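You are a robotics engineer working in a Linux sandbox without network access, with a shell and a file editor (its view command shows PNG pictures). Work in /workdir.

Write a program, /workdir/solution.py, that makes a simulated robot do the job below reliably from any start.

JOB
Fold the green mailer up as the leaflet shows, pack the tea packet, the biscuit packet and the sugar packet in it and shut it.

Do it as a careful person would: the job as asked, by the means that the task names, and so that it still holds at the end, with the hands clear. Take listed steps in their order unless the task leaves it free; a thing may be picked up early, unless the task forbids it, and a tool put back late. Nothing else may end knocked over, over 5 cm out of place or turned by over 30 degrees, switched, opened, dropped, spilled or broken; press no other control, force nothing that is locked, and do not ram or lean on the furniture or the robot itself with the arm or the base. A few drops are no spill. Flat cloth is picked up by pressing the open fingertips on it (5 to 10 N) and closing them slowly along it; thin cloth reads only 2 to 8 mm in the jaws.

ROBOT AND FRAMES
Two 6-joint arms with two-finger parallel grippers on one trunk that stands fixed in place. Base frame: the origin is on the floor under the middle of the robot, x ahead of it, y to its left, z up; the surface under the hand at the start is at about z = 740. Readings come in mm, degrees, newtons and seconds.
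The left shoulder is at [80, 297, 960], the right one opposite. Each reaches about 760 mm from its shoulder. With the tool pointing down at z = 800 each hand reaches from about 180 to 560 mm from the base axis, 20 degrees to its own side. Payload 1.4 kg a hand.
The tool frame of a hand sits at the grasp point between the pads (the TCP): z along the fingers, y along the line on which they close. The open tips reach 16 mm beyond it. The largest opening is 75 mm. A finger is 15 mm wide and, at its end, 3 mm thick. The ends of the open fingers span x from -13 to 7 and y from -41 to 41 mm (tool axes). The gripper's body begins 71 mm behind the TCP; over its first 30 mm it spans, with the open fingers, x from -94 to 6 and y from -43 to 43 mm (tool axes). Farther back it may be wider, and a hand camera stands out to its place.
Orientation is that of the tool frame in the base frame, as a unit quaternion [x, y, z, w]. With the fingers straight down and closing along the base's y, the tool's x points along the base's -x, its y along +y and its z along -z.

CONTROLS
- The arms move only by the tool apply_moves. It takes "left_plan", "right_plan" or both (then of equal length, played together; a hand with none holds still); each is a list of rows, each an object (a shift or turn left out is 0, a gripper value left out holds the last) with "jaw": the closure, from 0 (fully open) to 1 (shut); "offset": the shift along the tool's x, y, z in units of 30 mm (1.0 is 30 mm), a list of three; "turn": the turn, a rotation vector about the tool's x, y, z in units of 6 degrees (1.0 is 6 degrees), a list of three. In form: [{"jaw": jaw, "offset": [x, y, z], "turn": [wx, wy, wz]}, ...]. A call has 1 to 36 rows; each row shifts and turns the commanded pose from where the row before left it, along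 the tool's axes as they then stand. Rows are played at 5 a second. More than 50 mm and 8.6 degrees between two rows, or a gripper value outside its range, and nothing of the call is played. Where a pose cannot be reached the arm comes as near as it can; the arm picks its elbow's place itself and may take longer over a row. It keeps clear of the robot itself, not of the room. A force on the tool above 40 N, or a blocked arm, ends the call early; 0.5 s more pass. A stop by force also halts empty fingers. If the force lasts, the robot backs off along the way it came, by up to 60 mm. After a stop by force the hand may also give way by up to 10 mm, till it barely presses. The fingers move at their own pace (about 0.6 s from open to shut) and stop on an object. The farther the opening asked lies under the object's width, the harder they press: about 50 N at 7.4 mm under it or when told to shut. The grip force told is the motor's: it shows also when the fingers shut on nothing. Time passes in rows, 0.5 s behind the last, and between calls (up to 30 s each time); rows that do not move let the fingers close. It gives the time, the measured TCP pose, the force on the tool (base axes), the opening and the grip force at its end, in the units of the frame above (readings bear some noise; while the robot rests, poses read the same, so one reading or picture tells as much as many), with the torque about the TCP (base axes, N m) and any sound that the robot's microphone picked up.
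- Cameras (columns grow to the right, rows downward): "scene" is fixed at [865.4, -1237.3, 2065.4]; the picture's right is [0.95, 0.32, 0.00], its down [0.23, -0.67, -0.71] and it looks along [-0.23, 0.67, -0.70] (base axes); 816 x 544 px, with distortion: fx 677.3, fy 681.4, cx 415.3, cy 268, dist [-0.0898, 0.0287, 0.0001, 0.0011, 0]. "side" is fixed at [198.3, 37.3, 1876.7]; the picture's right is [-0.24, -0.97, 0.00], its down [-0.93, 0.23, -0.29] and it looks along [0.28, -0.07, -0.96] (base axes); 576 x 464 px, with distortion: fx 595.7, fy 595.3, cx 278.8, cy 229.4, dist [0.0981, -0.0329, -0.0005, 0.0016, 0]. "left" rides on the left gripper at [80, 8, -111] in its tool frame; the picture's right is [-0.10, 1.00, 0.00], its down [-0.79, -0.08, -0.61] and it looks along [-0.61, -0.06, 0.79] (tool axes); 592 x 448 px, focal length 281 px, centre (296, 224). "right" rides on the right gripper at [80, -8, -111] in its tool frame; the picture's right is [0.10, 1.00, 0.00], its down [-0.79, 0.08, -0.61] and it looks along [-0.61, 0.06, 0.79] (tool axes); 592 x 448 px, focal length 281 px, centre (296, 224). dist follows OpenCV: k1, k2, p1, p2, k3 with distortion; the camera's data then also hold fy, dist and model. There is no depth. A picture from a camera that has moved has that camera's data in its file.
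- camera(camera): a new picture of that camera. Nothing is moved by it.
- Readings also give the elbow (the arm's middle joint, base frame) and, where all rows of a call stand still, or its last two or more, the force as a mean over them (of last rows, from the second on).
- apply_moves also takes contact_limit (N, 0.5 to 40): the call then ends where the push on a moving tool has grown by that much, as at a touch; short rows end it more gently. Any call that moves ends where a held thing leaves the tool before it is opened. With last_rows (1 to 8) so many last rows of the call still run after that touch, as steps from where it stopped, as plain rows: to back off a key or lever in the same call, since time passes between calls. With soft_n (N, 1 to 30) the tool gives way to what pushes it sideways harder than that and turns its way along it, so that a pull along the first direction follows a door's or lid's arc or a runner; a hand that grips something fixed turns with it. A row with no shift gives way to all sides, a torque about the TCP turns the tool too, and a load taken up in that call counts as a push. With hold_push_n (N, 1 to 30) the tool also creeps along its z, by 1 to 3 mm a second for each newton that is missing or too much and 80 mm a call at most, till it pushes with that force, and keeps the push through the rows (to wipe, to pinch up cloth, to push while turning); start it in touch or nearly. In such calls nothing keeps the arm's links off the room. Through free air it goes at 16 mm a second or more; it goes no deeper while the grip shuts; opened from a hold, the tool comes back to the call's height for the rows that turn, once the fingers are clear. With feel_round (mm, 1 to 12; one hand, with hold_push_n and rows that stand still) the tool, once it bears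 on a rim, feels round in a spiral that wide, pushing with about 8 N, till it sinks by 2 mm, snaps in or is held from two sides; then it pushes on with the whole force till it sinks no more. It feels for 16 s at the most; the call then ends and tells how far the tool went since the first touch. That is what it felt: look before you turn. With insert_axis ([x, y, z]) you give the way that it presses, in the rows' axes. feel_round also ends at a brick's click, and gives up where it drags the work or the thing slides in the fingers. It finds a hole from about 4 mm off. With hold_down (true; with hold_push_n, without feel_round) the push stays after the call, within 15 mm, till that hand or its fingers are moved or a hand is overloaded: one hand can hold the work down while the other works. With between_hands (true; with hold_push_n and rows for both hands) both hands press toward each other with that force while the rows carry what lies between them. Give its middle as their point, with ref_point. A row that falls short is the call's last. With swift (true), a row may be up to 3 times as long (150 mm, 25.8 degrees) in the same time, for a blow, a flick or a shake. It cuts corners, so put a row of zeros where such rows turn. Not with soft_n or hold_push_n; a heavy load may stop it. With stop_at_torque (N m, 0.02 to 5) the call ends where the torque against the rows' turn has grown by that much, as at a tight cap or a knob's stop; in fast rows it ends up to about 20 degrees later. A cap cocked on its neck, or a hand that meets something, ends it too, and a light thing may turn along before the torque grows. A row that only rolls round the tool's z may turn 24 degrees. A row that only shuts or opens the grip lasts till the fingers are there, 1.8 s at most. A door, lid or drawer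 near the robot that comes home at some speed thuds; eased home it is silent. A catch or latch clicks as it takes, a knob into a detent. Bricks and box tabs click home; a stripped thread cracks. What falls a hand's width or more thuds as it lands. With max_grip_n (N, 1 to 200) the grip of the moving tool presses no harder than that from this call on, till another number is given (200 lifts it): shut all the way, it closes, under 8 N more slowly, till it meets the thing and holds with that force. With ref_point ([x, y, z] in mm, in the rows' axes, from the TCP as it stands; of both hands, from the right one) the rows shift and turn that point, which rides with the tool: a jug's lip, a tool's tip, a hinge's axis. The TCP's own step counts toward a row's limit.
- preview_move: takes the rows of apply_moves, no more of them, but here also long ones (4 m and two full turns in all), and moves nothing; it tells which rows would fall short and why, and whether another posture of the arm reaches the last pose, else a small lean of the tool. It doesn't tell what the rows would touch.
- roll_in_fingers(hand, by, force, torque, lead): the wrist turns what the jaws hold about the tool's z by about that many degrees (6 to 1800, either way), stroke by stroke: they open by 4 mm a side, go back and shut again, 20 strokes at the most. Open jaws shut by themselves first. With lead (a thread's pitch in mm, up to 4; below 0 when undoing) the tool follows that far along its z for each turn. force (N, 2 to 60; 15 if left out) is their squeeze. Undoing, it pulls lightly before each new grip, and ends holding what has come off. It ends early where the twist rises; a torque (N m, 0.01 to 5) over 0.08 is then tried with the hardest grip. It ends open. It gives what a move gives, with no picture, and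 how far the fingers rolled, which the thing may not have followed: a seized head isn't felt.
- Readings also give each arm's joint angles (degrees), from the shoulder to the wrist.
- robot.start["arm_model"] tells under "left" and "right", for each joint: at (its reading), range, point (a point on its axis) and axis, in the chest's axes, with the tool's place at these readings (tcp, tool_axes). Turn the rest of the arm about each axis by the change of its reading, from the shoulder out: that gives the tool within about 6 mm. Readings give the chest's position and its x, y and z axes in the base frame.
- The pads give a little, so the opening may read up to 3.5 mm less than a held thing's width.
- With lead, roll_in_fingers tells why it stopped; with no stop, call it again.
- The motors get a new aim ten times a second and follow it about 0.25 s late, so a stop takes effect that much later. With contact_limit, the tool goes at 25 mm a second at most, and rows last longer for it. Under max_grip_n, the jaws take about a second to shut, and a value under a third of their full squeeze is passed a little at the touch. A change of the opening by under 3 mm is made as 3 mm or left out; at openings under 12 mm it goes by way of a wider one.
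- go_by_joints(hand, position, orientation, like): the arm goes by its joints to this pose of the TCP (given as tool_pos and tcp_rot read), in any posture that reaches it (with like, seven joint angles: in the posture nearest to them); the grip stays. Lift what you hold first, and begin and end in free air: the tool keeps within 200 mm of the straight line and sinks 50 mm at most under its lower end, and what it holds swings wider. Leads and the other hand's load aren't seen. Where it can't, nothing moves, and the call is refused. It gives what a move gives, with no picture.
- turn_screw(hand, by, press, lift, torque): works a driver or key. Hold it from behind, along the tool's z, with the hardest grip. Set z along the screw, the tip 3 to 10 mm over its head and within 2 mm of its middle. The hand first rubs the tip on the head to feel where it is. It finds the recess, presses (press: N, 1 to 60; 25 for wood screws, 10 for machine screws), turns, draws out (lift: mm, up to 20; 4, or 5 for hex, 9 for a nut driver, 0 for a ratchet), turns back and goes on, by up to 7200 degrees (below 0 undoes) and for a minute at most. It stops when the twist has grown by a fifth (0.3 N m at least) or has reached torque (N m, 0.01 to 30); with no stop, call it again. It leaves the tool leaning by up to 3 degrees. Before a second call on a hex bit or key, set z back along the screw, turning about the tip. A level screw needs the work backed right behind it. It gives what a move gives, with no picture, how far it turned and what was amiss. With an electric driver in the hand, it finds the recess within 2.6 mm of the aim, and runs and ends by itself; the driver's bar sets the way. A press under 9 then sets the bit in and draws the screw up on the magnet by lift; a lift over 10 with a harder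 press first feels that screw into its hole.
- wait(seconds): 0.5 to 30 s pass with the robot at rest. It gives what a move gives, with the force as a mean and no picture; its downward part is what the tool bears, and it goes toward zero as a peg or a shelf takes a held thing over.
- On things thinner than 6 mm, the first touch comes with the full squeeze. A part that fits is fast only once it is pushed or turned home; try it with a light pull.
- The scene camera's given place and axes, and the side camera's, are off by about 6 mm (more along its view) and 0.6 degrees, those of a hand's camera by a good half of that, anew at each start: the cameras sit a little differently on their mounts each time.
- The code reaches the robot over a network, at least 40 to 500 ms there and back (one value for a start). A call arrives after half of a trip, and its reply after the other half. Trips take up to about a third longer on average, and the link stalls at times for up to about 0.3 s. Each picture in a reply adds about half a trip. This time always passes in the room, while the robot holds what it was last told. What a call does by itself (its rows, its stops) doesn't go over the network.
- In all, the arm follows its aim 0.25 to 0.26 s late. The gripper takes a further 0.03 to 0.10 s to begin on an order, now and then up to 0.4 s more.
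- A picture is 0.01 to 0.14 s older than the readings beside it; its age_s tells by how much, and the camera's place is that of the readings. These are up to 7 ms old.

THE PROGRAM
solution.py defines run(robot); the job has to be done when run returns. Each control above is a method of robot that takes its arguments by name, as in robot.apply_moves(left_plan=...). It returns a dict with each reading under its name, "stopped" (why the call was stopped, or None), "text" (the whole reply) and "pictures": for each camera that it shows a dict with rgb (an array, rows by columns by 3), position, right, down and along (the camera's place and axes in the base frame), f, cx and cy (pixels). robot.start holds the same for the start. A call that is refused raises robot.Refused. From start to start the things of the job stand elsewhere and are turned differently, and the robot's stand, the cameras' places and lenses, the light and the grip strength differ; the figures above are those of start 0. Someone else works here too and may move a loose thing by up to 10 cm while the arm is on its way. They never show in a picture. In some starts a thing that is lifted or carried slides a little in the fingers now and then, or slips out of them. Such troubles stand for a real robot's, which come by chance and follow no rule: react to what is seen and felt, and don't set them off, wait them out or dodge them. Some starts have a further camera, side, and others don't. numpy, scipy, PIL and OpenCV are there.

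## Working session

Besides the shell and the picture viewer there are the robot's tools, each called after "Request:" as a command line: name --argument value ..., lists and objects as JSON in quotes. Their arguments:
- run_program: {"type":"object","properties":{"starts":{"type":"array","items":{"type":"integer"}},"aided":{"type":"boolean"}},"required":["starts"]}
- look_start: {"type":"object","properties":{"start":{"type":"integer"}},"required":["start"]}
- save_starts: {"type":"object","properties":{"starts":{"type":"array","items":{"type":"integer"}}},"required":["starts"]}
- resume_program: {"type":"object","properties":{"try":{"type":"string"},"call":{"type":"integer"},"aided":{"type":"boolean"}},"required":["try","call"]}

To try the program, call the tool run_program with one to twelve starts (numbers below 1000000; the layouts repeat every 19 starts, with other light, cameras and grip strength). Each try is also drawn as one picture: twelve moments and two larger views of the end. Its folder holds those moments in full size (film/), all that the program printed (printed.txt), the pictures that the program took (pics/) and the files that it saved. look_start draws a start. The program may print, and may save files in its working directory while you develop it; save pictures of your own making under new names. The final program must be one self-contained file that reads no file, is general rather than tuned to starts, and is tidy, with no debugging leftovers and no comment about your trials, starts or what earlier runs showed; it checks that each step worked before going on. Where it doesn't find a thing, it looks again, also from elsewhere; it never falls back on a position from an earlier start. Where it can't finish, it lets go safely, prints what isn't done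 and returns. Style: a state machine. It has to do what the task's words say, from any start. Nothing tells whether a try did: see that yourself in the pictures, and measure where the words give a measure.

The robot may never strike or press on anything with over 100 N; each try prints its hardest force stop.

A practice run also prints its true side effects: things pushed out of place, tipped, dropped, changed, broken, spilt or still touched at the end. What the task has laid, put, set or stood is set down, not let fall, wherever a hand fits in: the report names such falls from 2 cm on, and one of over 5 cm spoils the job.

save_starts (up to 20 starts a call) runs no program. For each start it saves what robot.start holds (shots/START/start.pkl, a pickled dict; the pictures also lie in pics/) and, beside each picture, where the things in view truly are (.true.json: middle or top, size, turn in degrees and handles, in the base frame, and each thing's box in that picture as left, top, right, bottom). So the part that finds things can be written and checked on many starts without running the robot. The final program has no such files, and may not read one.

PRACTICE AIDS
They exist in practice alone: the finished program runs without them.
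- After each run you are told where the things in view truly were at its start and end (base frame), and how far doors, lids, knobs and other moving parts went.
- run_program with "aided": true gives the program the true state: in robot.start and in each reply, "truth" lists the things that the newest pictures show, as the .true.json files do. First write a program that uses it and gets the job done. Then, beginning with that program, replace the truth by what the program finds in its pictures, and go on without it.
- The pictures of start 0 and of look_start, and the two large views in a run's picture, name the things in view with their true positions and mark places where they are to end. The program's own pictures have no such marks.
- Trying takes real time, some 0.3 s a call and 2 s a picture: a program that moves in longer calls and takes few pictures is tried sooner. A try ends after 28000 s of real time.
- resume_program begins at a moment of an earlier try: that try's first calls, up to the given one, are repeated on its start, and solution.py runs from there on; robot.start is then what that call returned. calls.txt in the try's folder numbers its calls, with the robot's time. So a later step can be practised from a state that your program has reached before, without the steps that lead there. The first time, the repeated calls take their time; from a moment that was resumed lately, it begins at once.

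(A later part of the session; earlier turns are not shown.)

```bash
cd /workdir; ls; ls dev; wc -l dev/*.py; ls runs | tail -30; nproc; free -g
```

```text
dev
pics
runs
shots
solution.py
start0
tmp
__pycache__
avg.py
bot.py
calfit.py
calfit2.py
common.py
d.py
dry.py
geo.py
herr.py
kin.py
lib.py
m.py
model.py
mont.py
out.sh
plan.py
steps.py
   20 dev/avg.py
  150 dev/bot.py
   29 dev/calfit.py
   25 dev/calfit2.py
   21 dev/common.py
    8 dev/d.py
   37 dev/dry.py
   82 dev/geo.py
   18 dev/herr.py
   39 dev/kin.py
  108 dev/lib.py
   11 dev/m.py
   72 dev/model.py
   18 dev/mont.py
   91 dev/plan.py
  314 dev/steps.py
 1043 total
039_start12
040_start12
041_start12
042_start12
043_start12
044_start12
045_start12
046_start12
047_start12
048_start12
049_start12
050_start12
051_start12
052_start12
053_start12
054_start12
055_start12
056_start12
057_start12
058_start12
059_start12
060_start12
061_start12
062_start12
063_start12
064_start12
065_start12
066_start12
067_start12
068_start12
2
               total        used        free      shared  buff/cache   available
Mem:               3           0           3           0           0           3
Swap:              0           0           0
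```

```bash
cd /workdir; cat dev/bot.py dev/kin.py dev/model.py
```

```text
import numpy as np, pickle, re, glob
from collections import namedtuple
from kin import *
np.set_printoptions(precision=1,suppress=True,linewidth=200)
GIVE=np.degrees(1/np.array([80,80,80,20,17,10.]))
FLEX=np.array([0,0,.05,.5,.3,.8])
STICK=np.array([.38,.35,.3,.6,.65,.6]); RUB=np.array([.115,.115,.115,.4,.8,.8])
SLOW=np.array([0,0,0,.6,.1,.3])
TIP=np.array([0.5,0,15.])
DRY=[]; LOG=[]
Aim=namedtuple('Aim','p R w force')
def cs(a): return np.cos(np.radians(a))
def sn(a): return np.sin(np.radians(a))
def rv(Ra,Rb): return Rot.from_matrix(Ra.T@Rb).as_rotvec()
def ang(Ra,Rb): return np.degrees(np.linalg.norm(rv(Ra,Rb)))
def blend(a,b,u):
    R=a.R@rotv(rv(a.R,b.R)*u)
    return Aim((1-u)*(a.p+a.R@TIP)+u*(b.p+b.R@TIP)-R@TIP,R,a.w+(b.w-a.w)*u,a.force+(b.force-a.force)*u)
def tool(tilt,az,roll): return rz(az)@ry(tilt)@rz(roll)@np.diag([1.,-1,-1])
def weights(hand,q):
    p,R,pts,B=fk(hand,q,True); axes=[np.array([0,0,-SIDE[hand]]),B[:,1],B[:,1],B[:,1],-SIDE[hand]*B[:,0],-SIDE[hand]*R[:,2]]
    piv=[pts[0],pts[0],pts[1],pts[2],pts[3],pts[3]]
    parts=[(1.0,p+R@[-30,0,-110],5),(1.2,(pts[0]+pts[1])/2,1),(.8,(pts[1]+pts[2])/2,2),(.5,pts[2],2),(.4,pts[3],3)]
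    return np.array([[m*.0098*(j<=k)*((c-o)[0]*a[1]-(c-o)[1]*a[0]) for j,(o,a) in enumerate(zip(piv,axes))] for m,c,k in parts])
def sag(hand,q): return FLEX*weights(hand,q)[0]
def friction(hand,q,torque,lead):
    g=weights(hand,q).sum(0)
    return lead*(STICK+RUB*np.abs(g-torque))+np.array([0,.2-.03*g[1],-.1,0,0,0])
def clearance(o,w=0,pad=0,toward=(0,0,-1)):
    R=tool(*o) if len(np.shape(o))==1 else o
    ys=(0,2*pad) if pad and w>5 else (-w/2-2,w/2+2)
    return max(R@[x-TIP[0],y,16-TIP[2]]@toward for x in (-4.5,6.5) for y in ys)
class Halt(Exception): pass
class Frame:
    def __init__(s,c,B): s.c,s.B=np.array(c,float),B
    def aim(s,hand,xyz,o,w=0,force=(0,0,0),pad=0):
        m=-SIDE[hand]; M=np.diag([m,1.,1]); R=s.B@M@(tool(*o) if len(np.shape(o))==1 else o)@np.diag([1.,m,1])
        return Aim(s.c+s.B@M@np.asarray(xyz,float)-R@(TIP+[0,m*pad*w/2,0]),R,w,s.B@M@np.asarray(force,float))
    def of(s,hand,a,pad=0):
        m=-SIDE[hand]; return s.B.T@(a.p+a.R@(TIP+[0,m*pad*a.w/2,0])-s.c)*[m,1,1]
class Arm:
    def __init__(s,hand,r):
        s.hand=hand; s.offset=np.zeros(6); s.lead=np.zeros(6); s.read(r)
        s.sent=Aim(*pose(r,hand),r[hand+'_grip_width'],np.zeros(3)); s.goal=s.here()
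    def read(s,r): s.q=q6(r,s.hand); s.w=r[s.hand+'_grip_width']; s.F=np.array(r[s.hand+'_force']); s.raw=pose(r,s.hand)
    def here(s,force=np.zeros(3)):
        q=s.q+s.offset+sag(s.hand,s.q)-FLEX*(jac(s.hand,s.q,TIP)[:3].T@force)
        return Aim(*fk(s.hand,q),s.w,np.array(force,float))
    def plan(s,a):
        q,margin=ik(s.hand,a.p,a.R)
        if margin<0 and not DRY: print('IK!',s.hand,round(margin),q)
        torque=jac(s.hand,q,TIP)[:3].T@a.force
        return q-s.offset-sag(s.hand,q)+FLEX*torque,torque
    def commands(s,start,path):
        out=[]; last,load=s.plan(start)
        if not start.force.any(): last=s.q
        for k,a in enumerate(path):
            q,torque=s.plan(a); change=q-last+.1*GIVE*(torque-load)
            moves=np.abs(change)>.08; s.lead=np.where(moves,np.sign(change),s.lead)
            extra=friction(s.hand,q,torque,s.lead)
            rows=[np.where(moves,last,q)+GIVE*load]*(k==0)+[q+GIVE*torque+SLOW*(q-last)]+[q+GIVE*torque]*(k==len(path)-1)
            out+=[Aim(*fk(s.hand,np.clip(x+extra,LO+.5,HI-.5)),a.w,a.force) for x in rows]
            last=np.where(moves,q,last); load=np.where(moves,torque,load)
        return out
class Bot:
    def __init__(s,robot,state=None):
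        s.robot=robot; s.r=robot.start; s.truth=robot.start.get('truth'); s.n=0; s.mem={}; s.quiet=False; s.ang={}
        s.arm={h:Arm(h,s.r) for h in SIDE}
        s.arm['left'].offset=np.array([.72,-.2,-.2,-.35,1.7,-.25]); s.arm['right'].offset=np.array([.25,.8,-.7,.7,1.55,-.7])
        for a in s.arm.values(): a.goal=a.here()
        if state: s.__dict__.update(pickle.load(open(glob.glob(f'/workdir/runs/{state[0]}*/state_{state[1]}.pkl')[0],'rb')))
        s.take(s.truth)
    def save(s,name):
        pickle.dump(dict(arm=s.arm,n=s.n,mem=s.mem,ang=s.ang,box=s.box,raw=s.raw),open(f'state_{name}.pkl','wb')); pickle.dump(LOG,open('log.pkl','wb')); print('SAVED',name,'call',s.n)
    def take(s,truth):
        s.seen=[]
        for t in truth or []:
            if t['name']=='green mailer': s.box=Frame([*t['centre'][:2],740],rz(t['yaw'])); s.raw=(t['centre'],t['yaw'],t['tilt'])
            elif 'packet' in t['name'] and 'size' in t and 'centre' in t: s.mem[t['name'].split()[0]]=(np.array(t['centre']),t['yaw'],t['size'])
            elif 'now' in t:
                w=t['name'].split()[2:]; side={'left':'L','right':'R'}.get(w[0],''); w=' '.join(w[1:] if side else w)
                n={'front wall':'front','back wall':'back','lid':'lid','front ear':'fear','back ear':'bear','outer wall':'outer','inner wall':'inner','wall top':'top','lid wing':'wing'}.get(w,'tuck')+side
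                s.ang[n]=t['now']; s.seen.append(n)
    def got(s,r):
        s.r=r; s.n+=1; s.take(r.get('truth')); s.clicks=getattr(s,'clicks',0)+r['text'].count('click')
        for a in s.arm.values(): a.read(r)
    def move(s,step=25,turn=6,hold=0,tag='',opts={},again=1,**ways):
        seq={}; paths={}
        for h,way in ways.items():
            arm=s.arm[h]; path=[]; start=arm.goal
            for b in ([way] if isinstance(way,Aim) else way):
                a=arm.goal; n=max(1,int(np.ceil(max(np.linalg.norm(b.p+b.R@TIP-a.p-a.R@TIP)/step,ang(a.R,b.R)/turn,np.linalg.norm(b.force-a.force)/6))))
                path+=[blend(a,b,k/n) for k in range(1,n+1)]; arm.goal=b
            seq[h]=arm.commands(start,path); paths[h]=path
        n=max(map(len,seq.values()))+hold; rows={h:[] for h in seq}; prev={h:s.arm[h].sent for h in seq}
        for k in range(n):
            nxt={h:v[min(k,len(v)-1)] for h,v in seq.items()}
            m=max(1,*(int(np.ceil(max(np.linalg.norm(nxt[h].p-prev[h].p)/48,ang(nxt[h].R,prev[h].R)/8.4))) for h in seq))
            for h in seq: rows[h]+=[blend(prev[h],nxt[h],(i+1)/m) for i in range(m)]
            prev=nxt
        if s.check(rows,paths,tag): return s.r
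        for i in range(0,len(rows[h]),36):
            args={}; chain={h:[s.arm[h].sent]+rows[h][i:i+36] for h in rows}
            for h,c in chain.items():
                args[h+'_plan']=[{'offset':(a.R.T@(b.p-a.p)/30).tolist(),'turn':(np.degrees(rv(a.R,b.R))/6).tolist(),'jaw':float(np.clip(1-b.w/75,0,1))} for a,b in zip(c,c[1:])]; s.arm[h].sent=c[-1]
            s.got(s.robot.apply_moves(**args,**opts))
            extra=[l for l in s.r['text'].split('\n') if not re.match(r'(stops so far|t:|left_|right_|chest|left joints|right joints)',l)]
            if extra: print('  !',' | '.join(extra)[:150])
            lost=[h for h in SIDE if h+' hand out of reach' in s.r['text']]
            why=s.r['stopped']
            if why or lost:
                for h in SIDE: a=s.arm[h]; print('  halt',h,s.box.of(h,a.here()),s.box.B.T@a.F,s.r[h+'_torque'],a.w)
                held={h:a.goal for h,a in s.arm.items() if h not in ways}
                for h in (SIDE if why else lost): s.resync(h)
                if not(again and why and ('passed its limit' in why or 'left the tool' in why)): raise Halt(why or 'out of reach')
                if held: s.move(again=0,**held)
                rest={h:p[int(np.argmin([np.linalg.norm(a.p-s.arm[h].goal.p) for a in p])):] for h,p in paths.items()}
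                return s.move(step,turn,hold,tag,opts,again-1,**rest)
        for h in ways:
            a=s.arm[h]
            if not a.goal.force.any() and not DRY: LOG.append((s.n,h,tag,a.plan(a.goal)[0],a.q.copy(),a.lead.copy(),ik(h,*a.sent[:2])[0]))
        if tag:
            for h in ways:
                a=s.arm[h]; t=a.here(a.goal.force); m=[-SIDE[h],1,1]
                print(f'{s.n} {tag} {h[0]} at{s.box.of(h,t)} e{s.box.of(h,t)-s.box.of(h,a.goal._replace(w=t.w))} F{s.box.B.T@a.F*m} w{a.w:.0f}',end=' ')
            s.angles()
        return s.r
    def settle(s,hs,within=2.0):
        for h in ([hs] if isinstance(hs,str) else hs):
            a=s.arm[h]
            for _ in range(3):
                t=a.here(a.goal.force); e=t.p+t.R@TIP-a.goal.p-a.goal.R@TIP
                if DRY or not within<np.linalg.norm(e)<20: break
                dq=a.plan(a.goal)[0]-a.q; cmd=ik(h,*a.sent[:2])[0]; act=np.abs(dq)>.12; turn=act&(np.sign(dq)!=a.lead)
                print('   settle',h[0],e)
                full=np.abs(friction(h,a.q,0,np.sign(dq))); cmd=np.where(turn,a.q+dq+np.sign(dq)*np.clip(np.abs(cmd-a.q),.6*full,full),cmd+act*dq); a.lead=np.where(act,np.sign(dq),a.lead)
                b=Aim(*fk(h,cmd),a.sent.w,a.sent.force); row={'offset':(a.sent.R.T@(b.p-a.sent.p)/30).tolist(),'turn':(np.degrees(rv(a.sent.R,b.R))/6).tolist()}
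                s.got(s.robot.apply_moves(**{h+'_plan':[row]})); a.sent=b
    def resync(s,h):
        arm=s.arm[h]; p,R=arm.raw; p=p+[0,0,4]
        try: s.got(s.robot.go_by_joints(hand=h,position=p.tolist(),orientation=Rot.from_matrix(R).as_quat().tolist()))
        except s.robot.Refused as e: print('refused',e); p,R=arm.raw
        arm.sent=Aim(p,R,arm.sent.w,np.zeros(3)); arm.goal=arm.here()._replace(w=arm.sent.w); arm.lead*=0
    def check(s,rows,paths,tag): return False
    def angles(s): print('|',*s.raw,' '.join(f'{k}{"" if k in s.seen else "?"}={v:.0f}' for k,v in s.ang.items() if abs(v)>1 and abs(v-s.mem.get('last',{}).get(k,0))>.7)); s.mem['last']={k:(v if abs(v-s.mem.get('last',{}).get(k,0))>.7 else s.mem.get('last',{}).get(k,0)) for k,v in s.ang.items()}
    def pic(s,cam,name=None):
        r=s.robot.camera(camera=cam); s.n+=1; s.take(r.get('truth')); p=r['pictures'][cam]
        if name: pickle.dump(dict(pic=p,r={k:v for k,v in s.r.items() if k!='pictures'},ang=s.ang,seen=s.seen,raw=s.raw,force={h:a.goal.force for h,a in s.arm.items()}),open(f'{name}.pkl','wb'))
        return p
    def wait(s,t=0.5): s.got(s.robot.wait(seconds=t))
import numpy as np
from scipy.spatial.transform import Rotation as Rot
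SIDE={'left':1,'right':-1}
UPPER,FORE,FORE_OFF,WRIST,TOOL_Z,TOOL_X=264.0,252.3,np.radians(13.75),73.9,166.4,44.0
LO=np.array([-148,-88,2,-88,2,-118.]);HI=np.array([173,118,175,88,178,118.])
def unit(v): v=np.asarray(v,float); return v/np.linalg.norm(v)
def rotv(v): return Rot.from_rotvec(v).as_matrix()
def rx(d): return rotv([np.radians(d),0,0])
def ry(d): return rotv([0,np.radians(d),0])
def rz(d): return rotv([0,0,np.radians(d)])
def fk(hand,q,links=False):
    s=SIDE[hand]
    A=rz(-s*q[0]); p=np.array([60.,300.*s,960.])+A@[20,0,0]; pts=[p]
    B=A@ry(q[1]); p=p+B@[0,0,UPPER]; pts.append(p)
    B=B@ry(q[2]); p=p+B@[-FORE*np.sin(FORE_OFF),0,FORE*np.cos(FORE_OFF)]; pts.append(p)
    B=B@ry(q[3]); p=p+B@[0,0,WRIST]; pts.append(p)
    R=B@rx(-s*(q[4]-90))@rz(-s*q[5]); p=p+R@[TOOL_X,0,TOOL_Z]
    return (p,R,pts,B) if links else (p,R)
def ik(hand,p,R):
    s=SIDE[hand]
    W=p-R@[TOOL_X,0,TOOL_Z]-[60.,300.*s,960.]
    az=np.arctan2(W[1],W[0]); M=rotv([0,0,-az])@R; z=M[:,2]
    phi=np.arctan2(z[0],z[2])%(2*np.pi); b=-np.arcsin(np.clip(z[1],-1,1))
    N=(rotv([0,phi,0])@rotv([b,0,0])).T@M; roll=np.arctan2(N[1,0],N[0,0])
    r=np.hypot(W[0],W[1])-20-WRIST*np.sin(phi); h=W[2]-WRIST*np.cos(phi)
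    c=(r*r+h*h-UPPER**2-FORE**2)/(2*UPPER*FORE)
    e=np.arccos(np.clip(c,-1,1))
    q2=np.arctan2(r,h)-np.arctan2(FORE*np.sin(e),UPPER+FORE*np.cos(e)); q4=e+FORE_OFF
    q=np.degrees([-s*az,q2,q4,phi-q2-q4,np.pi/2-s*b,-s*roll])
    margin=min((q-LO).min(),(HI-q).min(),np.degrees(e)-15 if c<1 else -15-100*(c-1))
    return q,margin
def q6(r,hand): return np.delete(np.array(r[hand+'_joint angles'],float),2)
def pose(r,hand): return np.array(r[hand+'_tool_pos'],float),Rot.from_quat(r[hand+'_tcp_rot']).as_matrix()
def jac(hand,q,tp=(0,0,0)):
    p,R=fk(hand,q); P=p+R@np.asarray(tp,float); J=np.zeros((6,6))
    for j in range(6):
        d=np.array(q,float); d[j]+=1e-3; p2,R2=fk(hand,d)
        J[:3,j]=(p2+R2@np.asarray(tp,float)-P)/np.radians(1e-3)/1000; J[3:,j]=Rot.from_matrix(R2@R.T).as_rotvec()/np.radians(1e-3)
    return J
import numpy as np, cv2
from kin import *
TABLE=740.0; CARD=3.0
def _panels():
    def full(half): return half+[(-x,y) for x,y in half[::-1]]
    P={'base':(None,None,None,full([(93.3,-59),(93.3,59)])),
       'front':('base',(0,-59),(-1,0),full([(90,-131),(90,-59)])),
       'back':('base',(0,59),(1,0),full([(90,59),(90,132)])),
       'lid':('back',(0,132),(1,0),full([(82,132),(82,246.5)])),
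       'tuck':('lid',(0,246.5),(1,0),full([(77,246.5),(77,294),(75.5,301.5),(71,308),(64.5,312.5),(57,314)]))}
    for s,n in ((1,'R'),(-1,'L')):
        def m(pts): return [(s*x,y) for x,y in pts][::s]
        ax=(0,-s)
        P['outer'+n]=('base',(s*93.3,0),ax,m([(93.3,-60),(166.5,-60),(166.5,60),(93.3,60)]))
        P['top'+n]=('outer'+n,(s*166.5,0),ax,m([(166.5,-56),(173,-56),(173,56),(166.5,56)]))
        P['inner'+n]=('top'+n,(s*173,0),ax,m([(173,-56),(245,-53.5),(245,53.5),(173,56)]))
        P['fear'+n]=('front',(s*90,0),ax,m([(90,-129),(119.5,-128),(144,-114.5),(144,-68),(139,-63),(90,-62.5)]))
        P['bear'+n]=('back',(s*90,0),ax,m([(90,62.5),(139,63),(144,68),(144,114.5),(119.5,128),(90,129)]))
        P['wing'+n]=('lid',(s*82,0),ax,m([(82,135),(92,137),(101,140.5),(112,146.5),(122,154),(131,163.5),(146,183),(146,217.5),(82,240)]))
    return P
PANELS=_panels()
def frames(angles):
    F={'base':(np.eye(3),np.zeros(3))}
    for n,(par,piv,ax,_) in PANELS.items():
        if par:
            R0,t0=F[par]; a=angles.get(n,0.0)
            if a==0: F[n]=(R0,t0); continue
            R=cv2.Rodrigues(np.radians(a)*np.array([*ax,0.]))[0]; c=np.array([*piv,CARD/2])
            F[n]=(R0@R,R0@(c-R@c)+t0)
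    return F
def proj(cam,P):
    P=np.asarray(P,float); d=P-np.asarray(cam['position'])
    x=d@np.asarray(cam['right']);y=d@np.asarray(cam['down']);z=np.maximum(d@np.asarray(cam['along']),1e-3)
    x=x/z;y=y/z
    if cam.get('dist') is not None:
        k1,k2,p1,p2,k3=cam['dist']; r2=np.minimum(x*x+y*y,1.0); g=1+k1*r2+k2*r2*r2+k3*r2**3
        x,y=x*g+2*p1*x*y+p2*(r2+2*x*x), y*g+p1*(r2+2*y*y)+2*p2*x*y
    return np.stack([cam['f']*x+cam['cx'],cam.get('fy',cam['f'])*y+cam['cy']],-1)
def inside(poly,pts,margin=0.0):
    poly=np.asarray(poly,float); e=np.roll(poly,-1,0)-poly; n=np.stack([e[:,1],-e[:,0]],1)/np.linalg.norm(e,axis=1)[:,None]
    return ((pts@n.T-(poly*n).sum(1))<margin).all(-1)
def outline(step=4.0):
    pts,nor,own=[],[],[]
    for n,(_,_,_,poly) in PANELS.items():
        poly=np.array(poly,float)
        for a,b in zip(poly,np.roll(poly,-1,0)):
            L=np.linalg.norm(b-a); k=max(1,int(L/step)); out=np.array([b[1]-a[1],a[0]-b[0]])/L
            for u in (np.arange(k)+.5)/k: pts.append(a+(b-a)*u); nor.append(out); own.append(n)
    pts,nor,own=np.array(pts),np.array(nor),np.array(own)
    cover=lambda d:np.any([inside(p[3],pts+d*nor) for p in PANELS.values()],0)
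    return pts,nor,own,~cover(0.4),~cover(0.4)&~cover(2)&~cover(5)
def sample(img,uv): return cv2.remap(img,uv[...,0].astype(np.float32),uv[...,1].astype(np.float32),cv2.INTER_LINEAR,borderMode=cv2.BORDER_REPLICATE)
PTS,NOR,OWN,CUT,FREE=outline()
def fit_flat(cam,c,B,reach=(14,8,4,3,2,2),prior=(30,30,30,.1,.1,.2)):
    im=cv2.GaussianBlur(cam['rgb'].astype(np.float32),(0,0),0.7); G=im[...,1]-im[...,0]; S=im.sum(2)+30; h,w=G.shape
    P=np.c_[PTS[FREE],np.full(FREE.sum(),CARD)]; N=np.c_[NOR[FREE],np.zeros(FREE.sum())]
    x=np.zeros(6); W=lambda x,P:(P@rotv(x[3:]).T+x[:3])@B.T+c
    for r in reach:
        uv=proj(cam,W(x,P)); t=proj(cam,W(x,P+np.cross([0,0,1],N)))-uv; n=np.stack([t[:,1],-t[:,0]],1); n/=np.linalg.norm(n,axis=1)[:,None]+1e-9
        n*=np.sign(((proj(cam,W(x,P+N))-uv)*n).sum(1))[:,None]
        s=np.arange(-r-3,r+3.01,.5); L=uv[:,None]+s[None,:,None]*n[:,None]
        g=sample(G,L); b=sample(S,L); d=(g[:,4:-8]-g[:,8:-4]); 
        ok=(g[:,:-12]/b[:,:-12]>0.07)&(g[:,12:]/b[:,12:]<0.04)&(b[:,12:]>0.9*b[:,:-12])
        k=np.argmax(d*ok,1).clip(1,d.shape[1]-2); i=np.arange(len(k)); good=ok[i,k]&(uv>3).all(1)&(uv<[w-4,h-4]).all(1)
        den=d[i,k-1]-2*d[i,k]+d[i,k+1]; off=s[6:-6][k]+.5*np.clip(.5*(d[i,k-1]-d[i,k+1])/np.minimum(den,-1e-6),-1,1)
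        T=uv+off[:,None]*n
        for _ in range(3):
            u0=proj(cam,W(x,P)); e=((u0-T)*n).sum(1)
            J=np.stack([((proj(cam,W(x+np.eye(6)[j]*st,P))-u0)*n).sum(1)/st for j,st in enumerate([.1]*3+[1e-3]*3)],1)
            wt=good/(1+(e/(r/4))**2)/0.7**2; Pr=np.diag(1/np.array(prior,float)**2)
            x=x-np.linalg.solve(J.T@(J*wt[:,None])+Pr,J.T@(wt*e)+Pr@x)
    return c+B@x[:3],B@rotv(x[3:]),int((good&(abs(e)<1.2)).sum()),float(np.median(abs(e[good]))) if good.any() else 9,x
```

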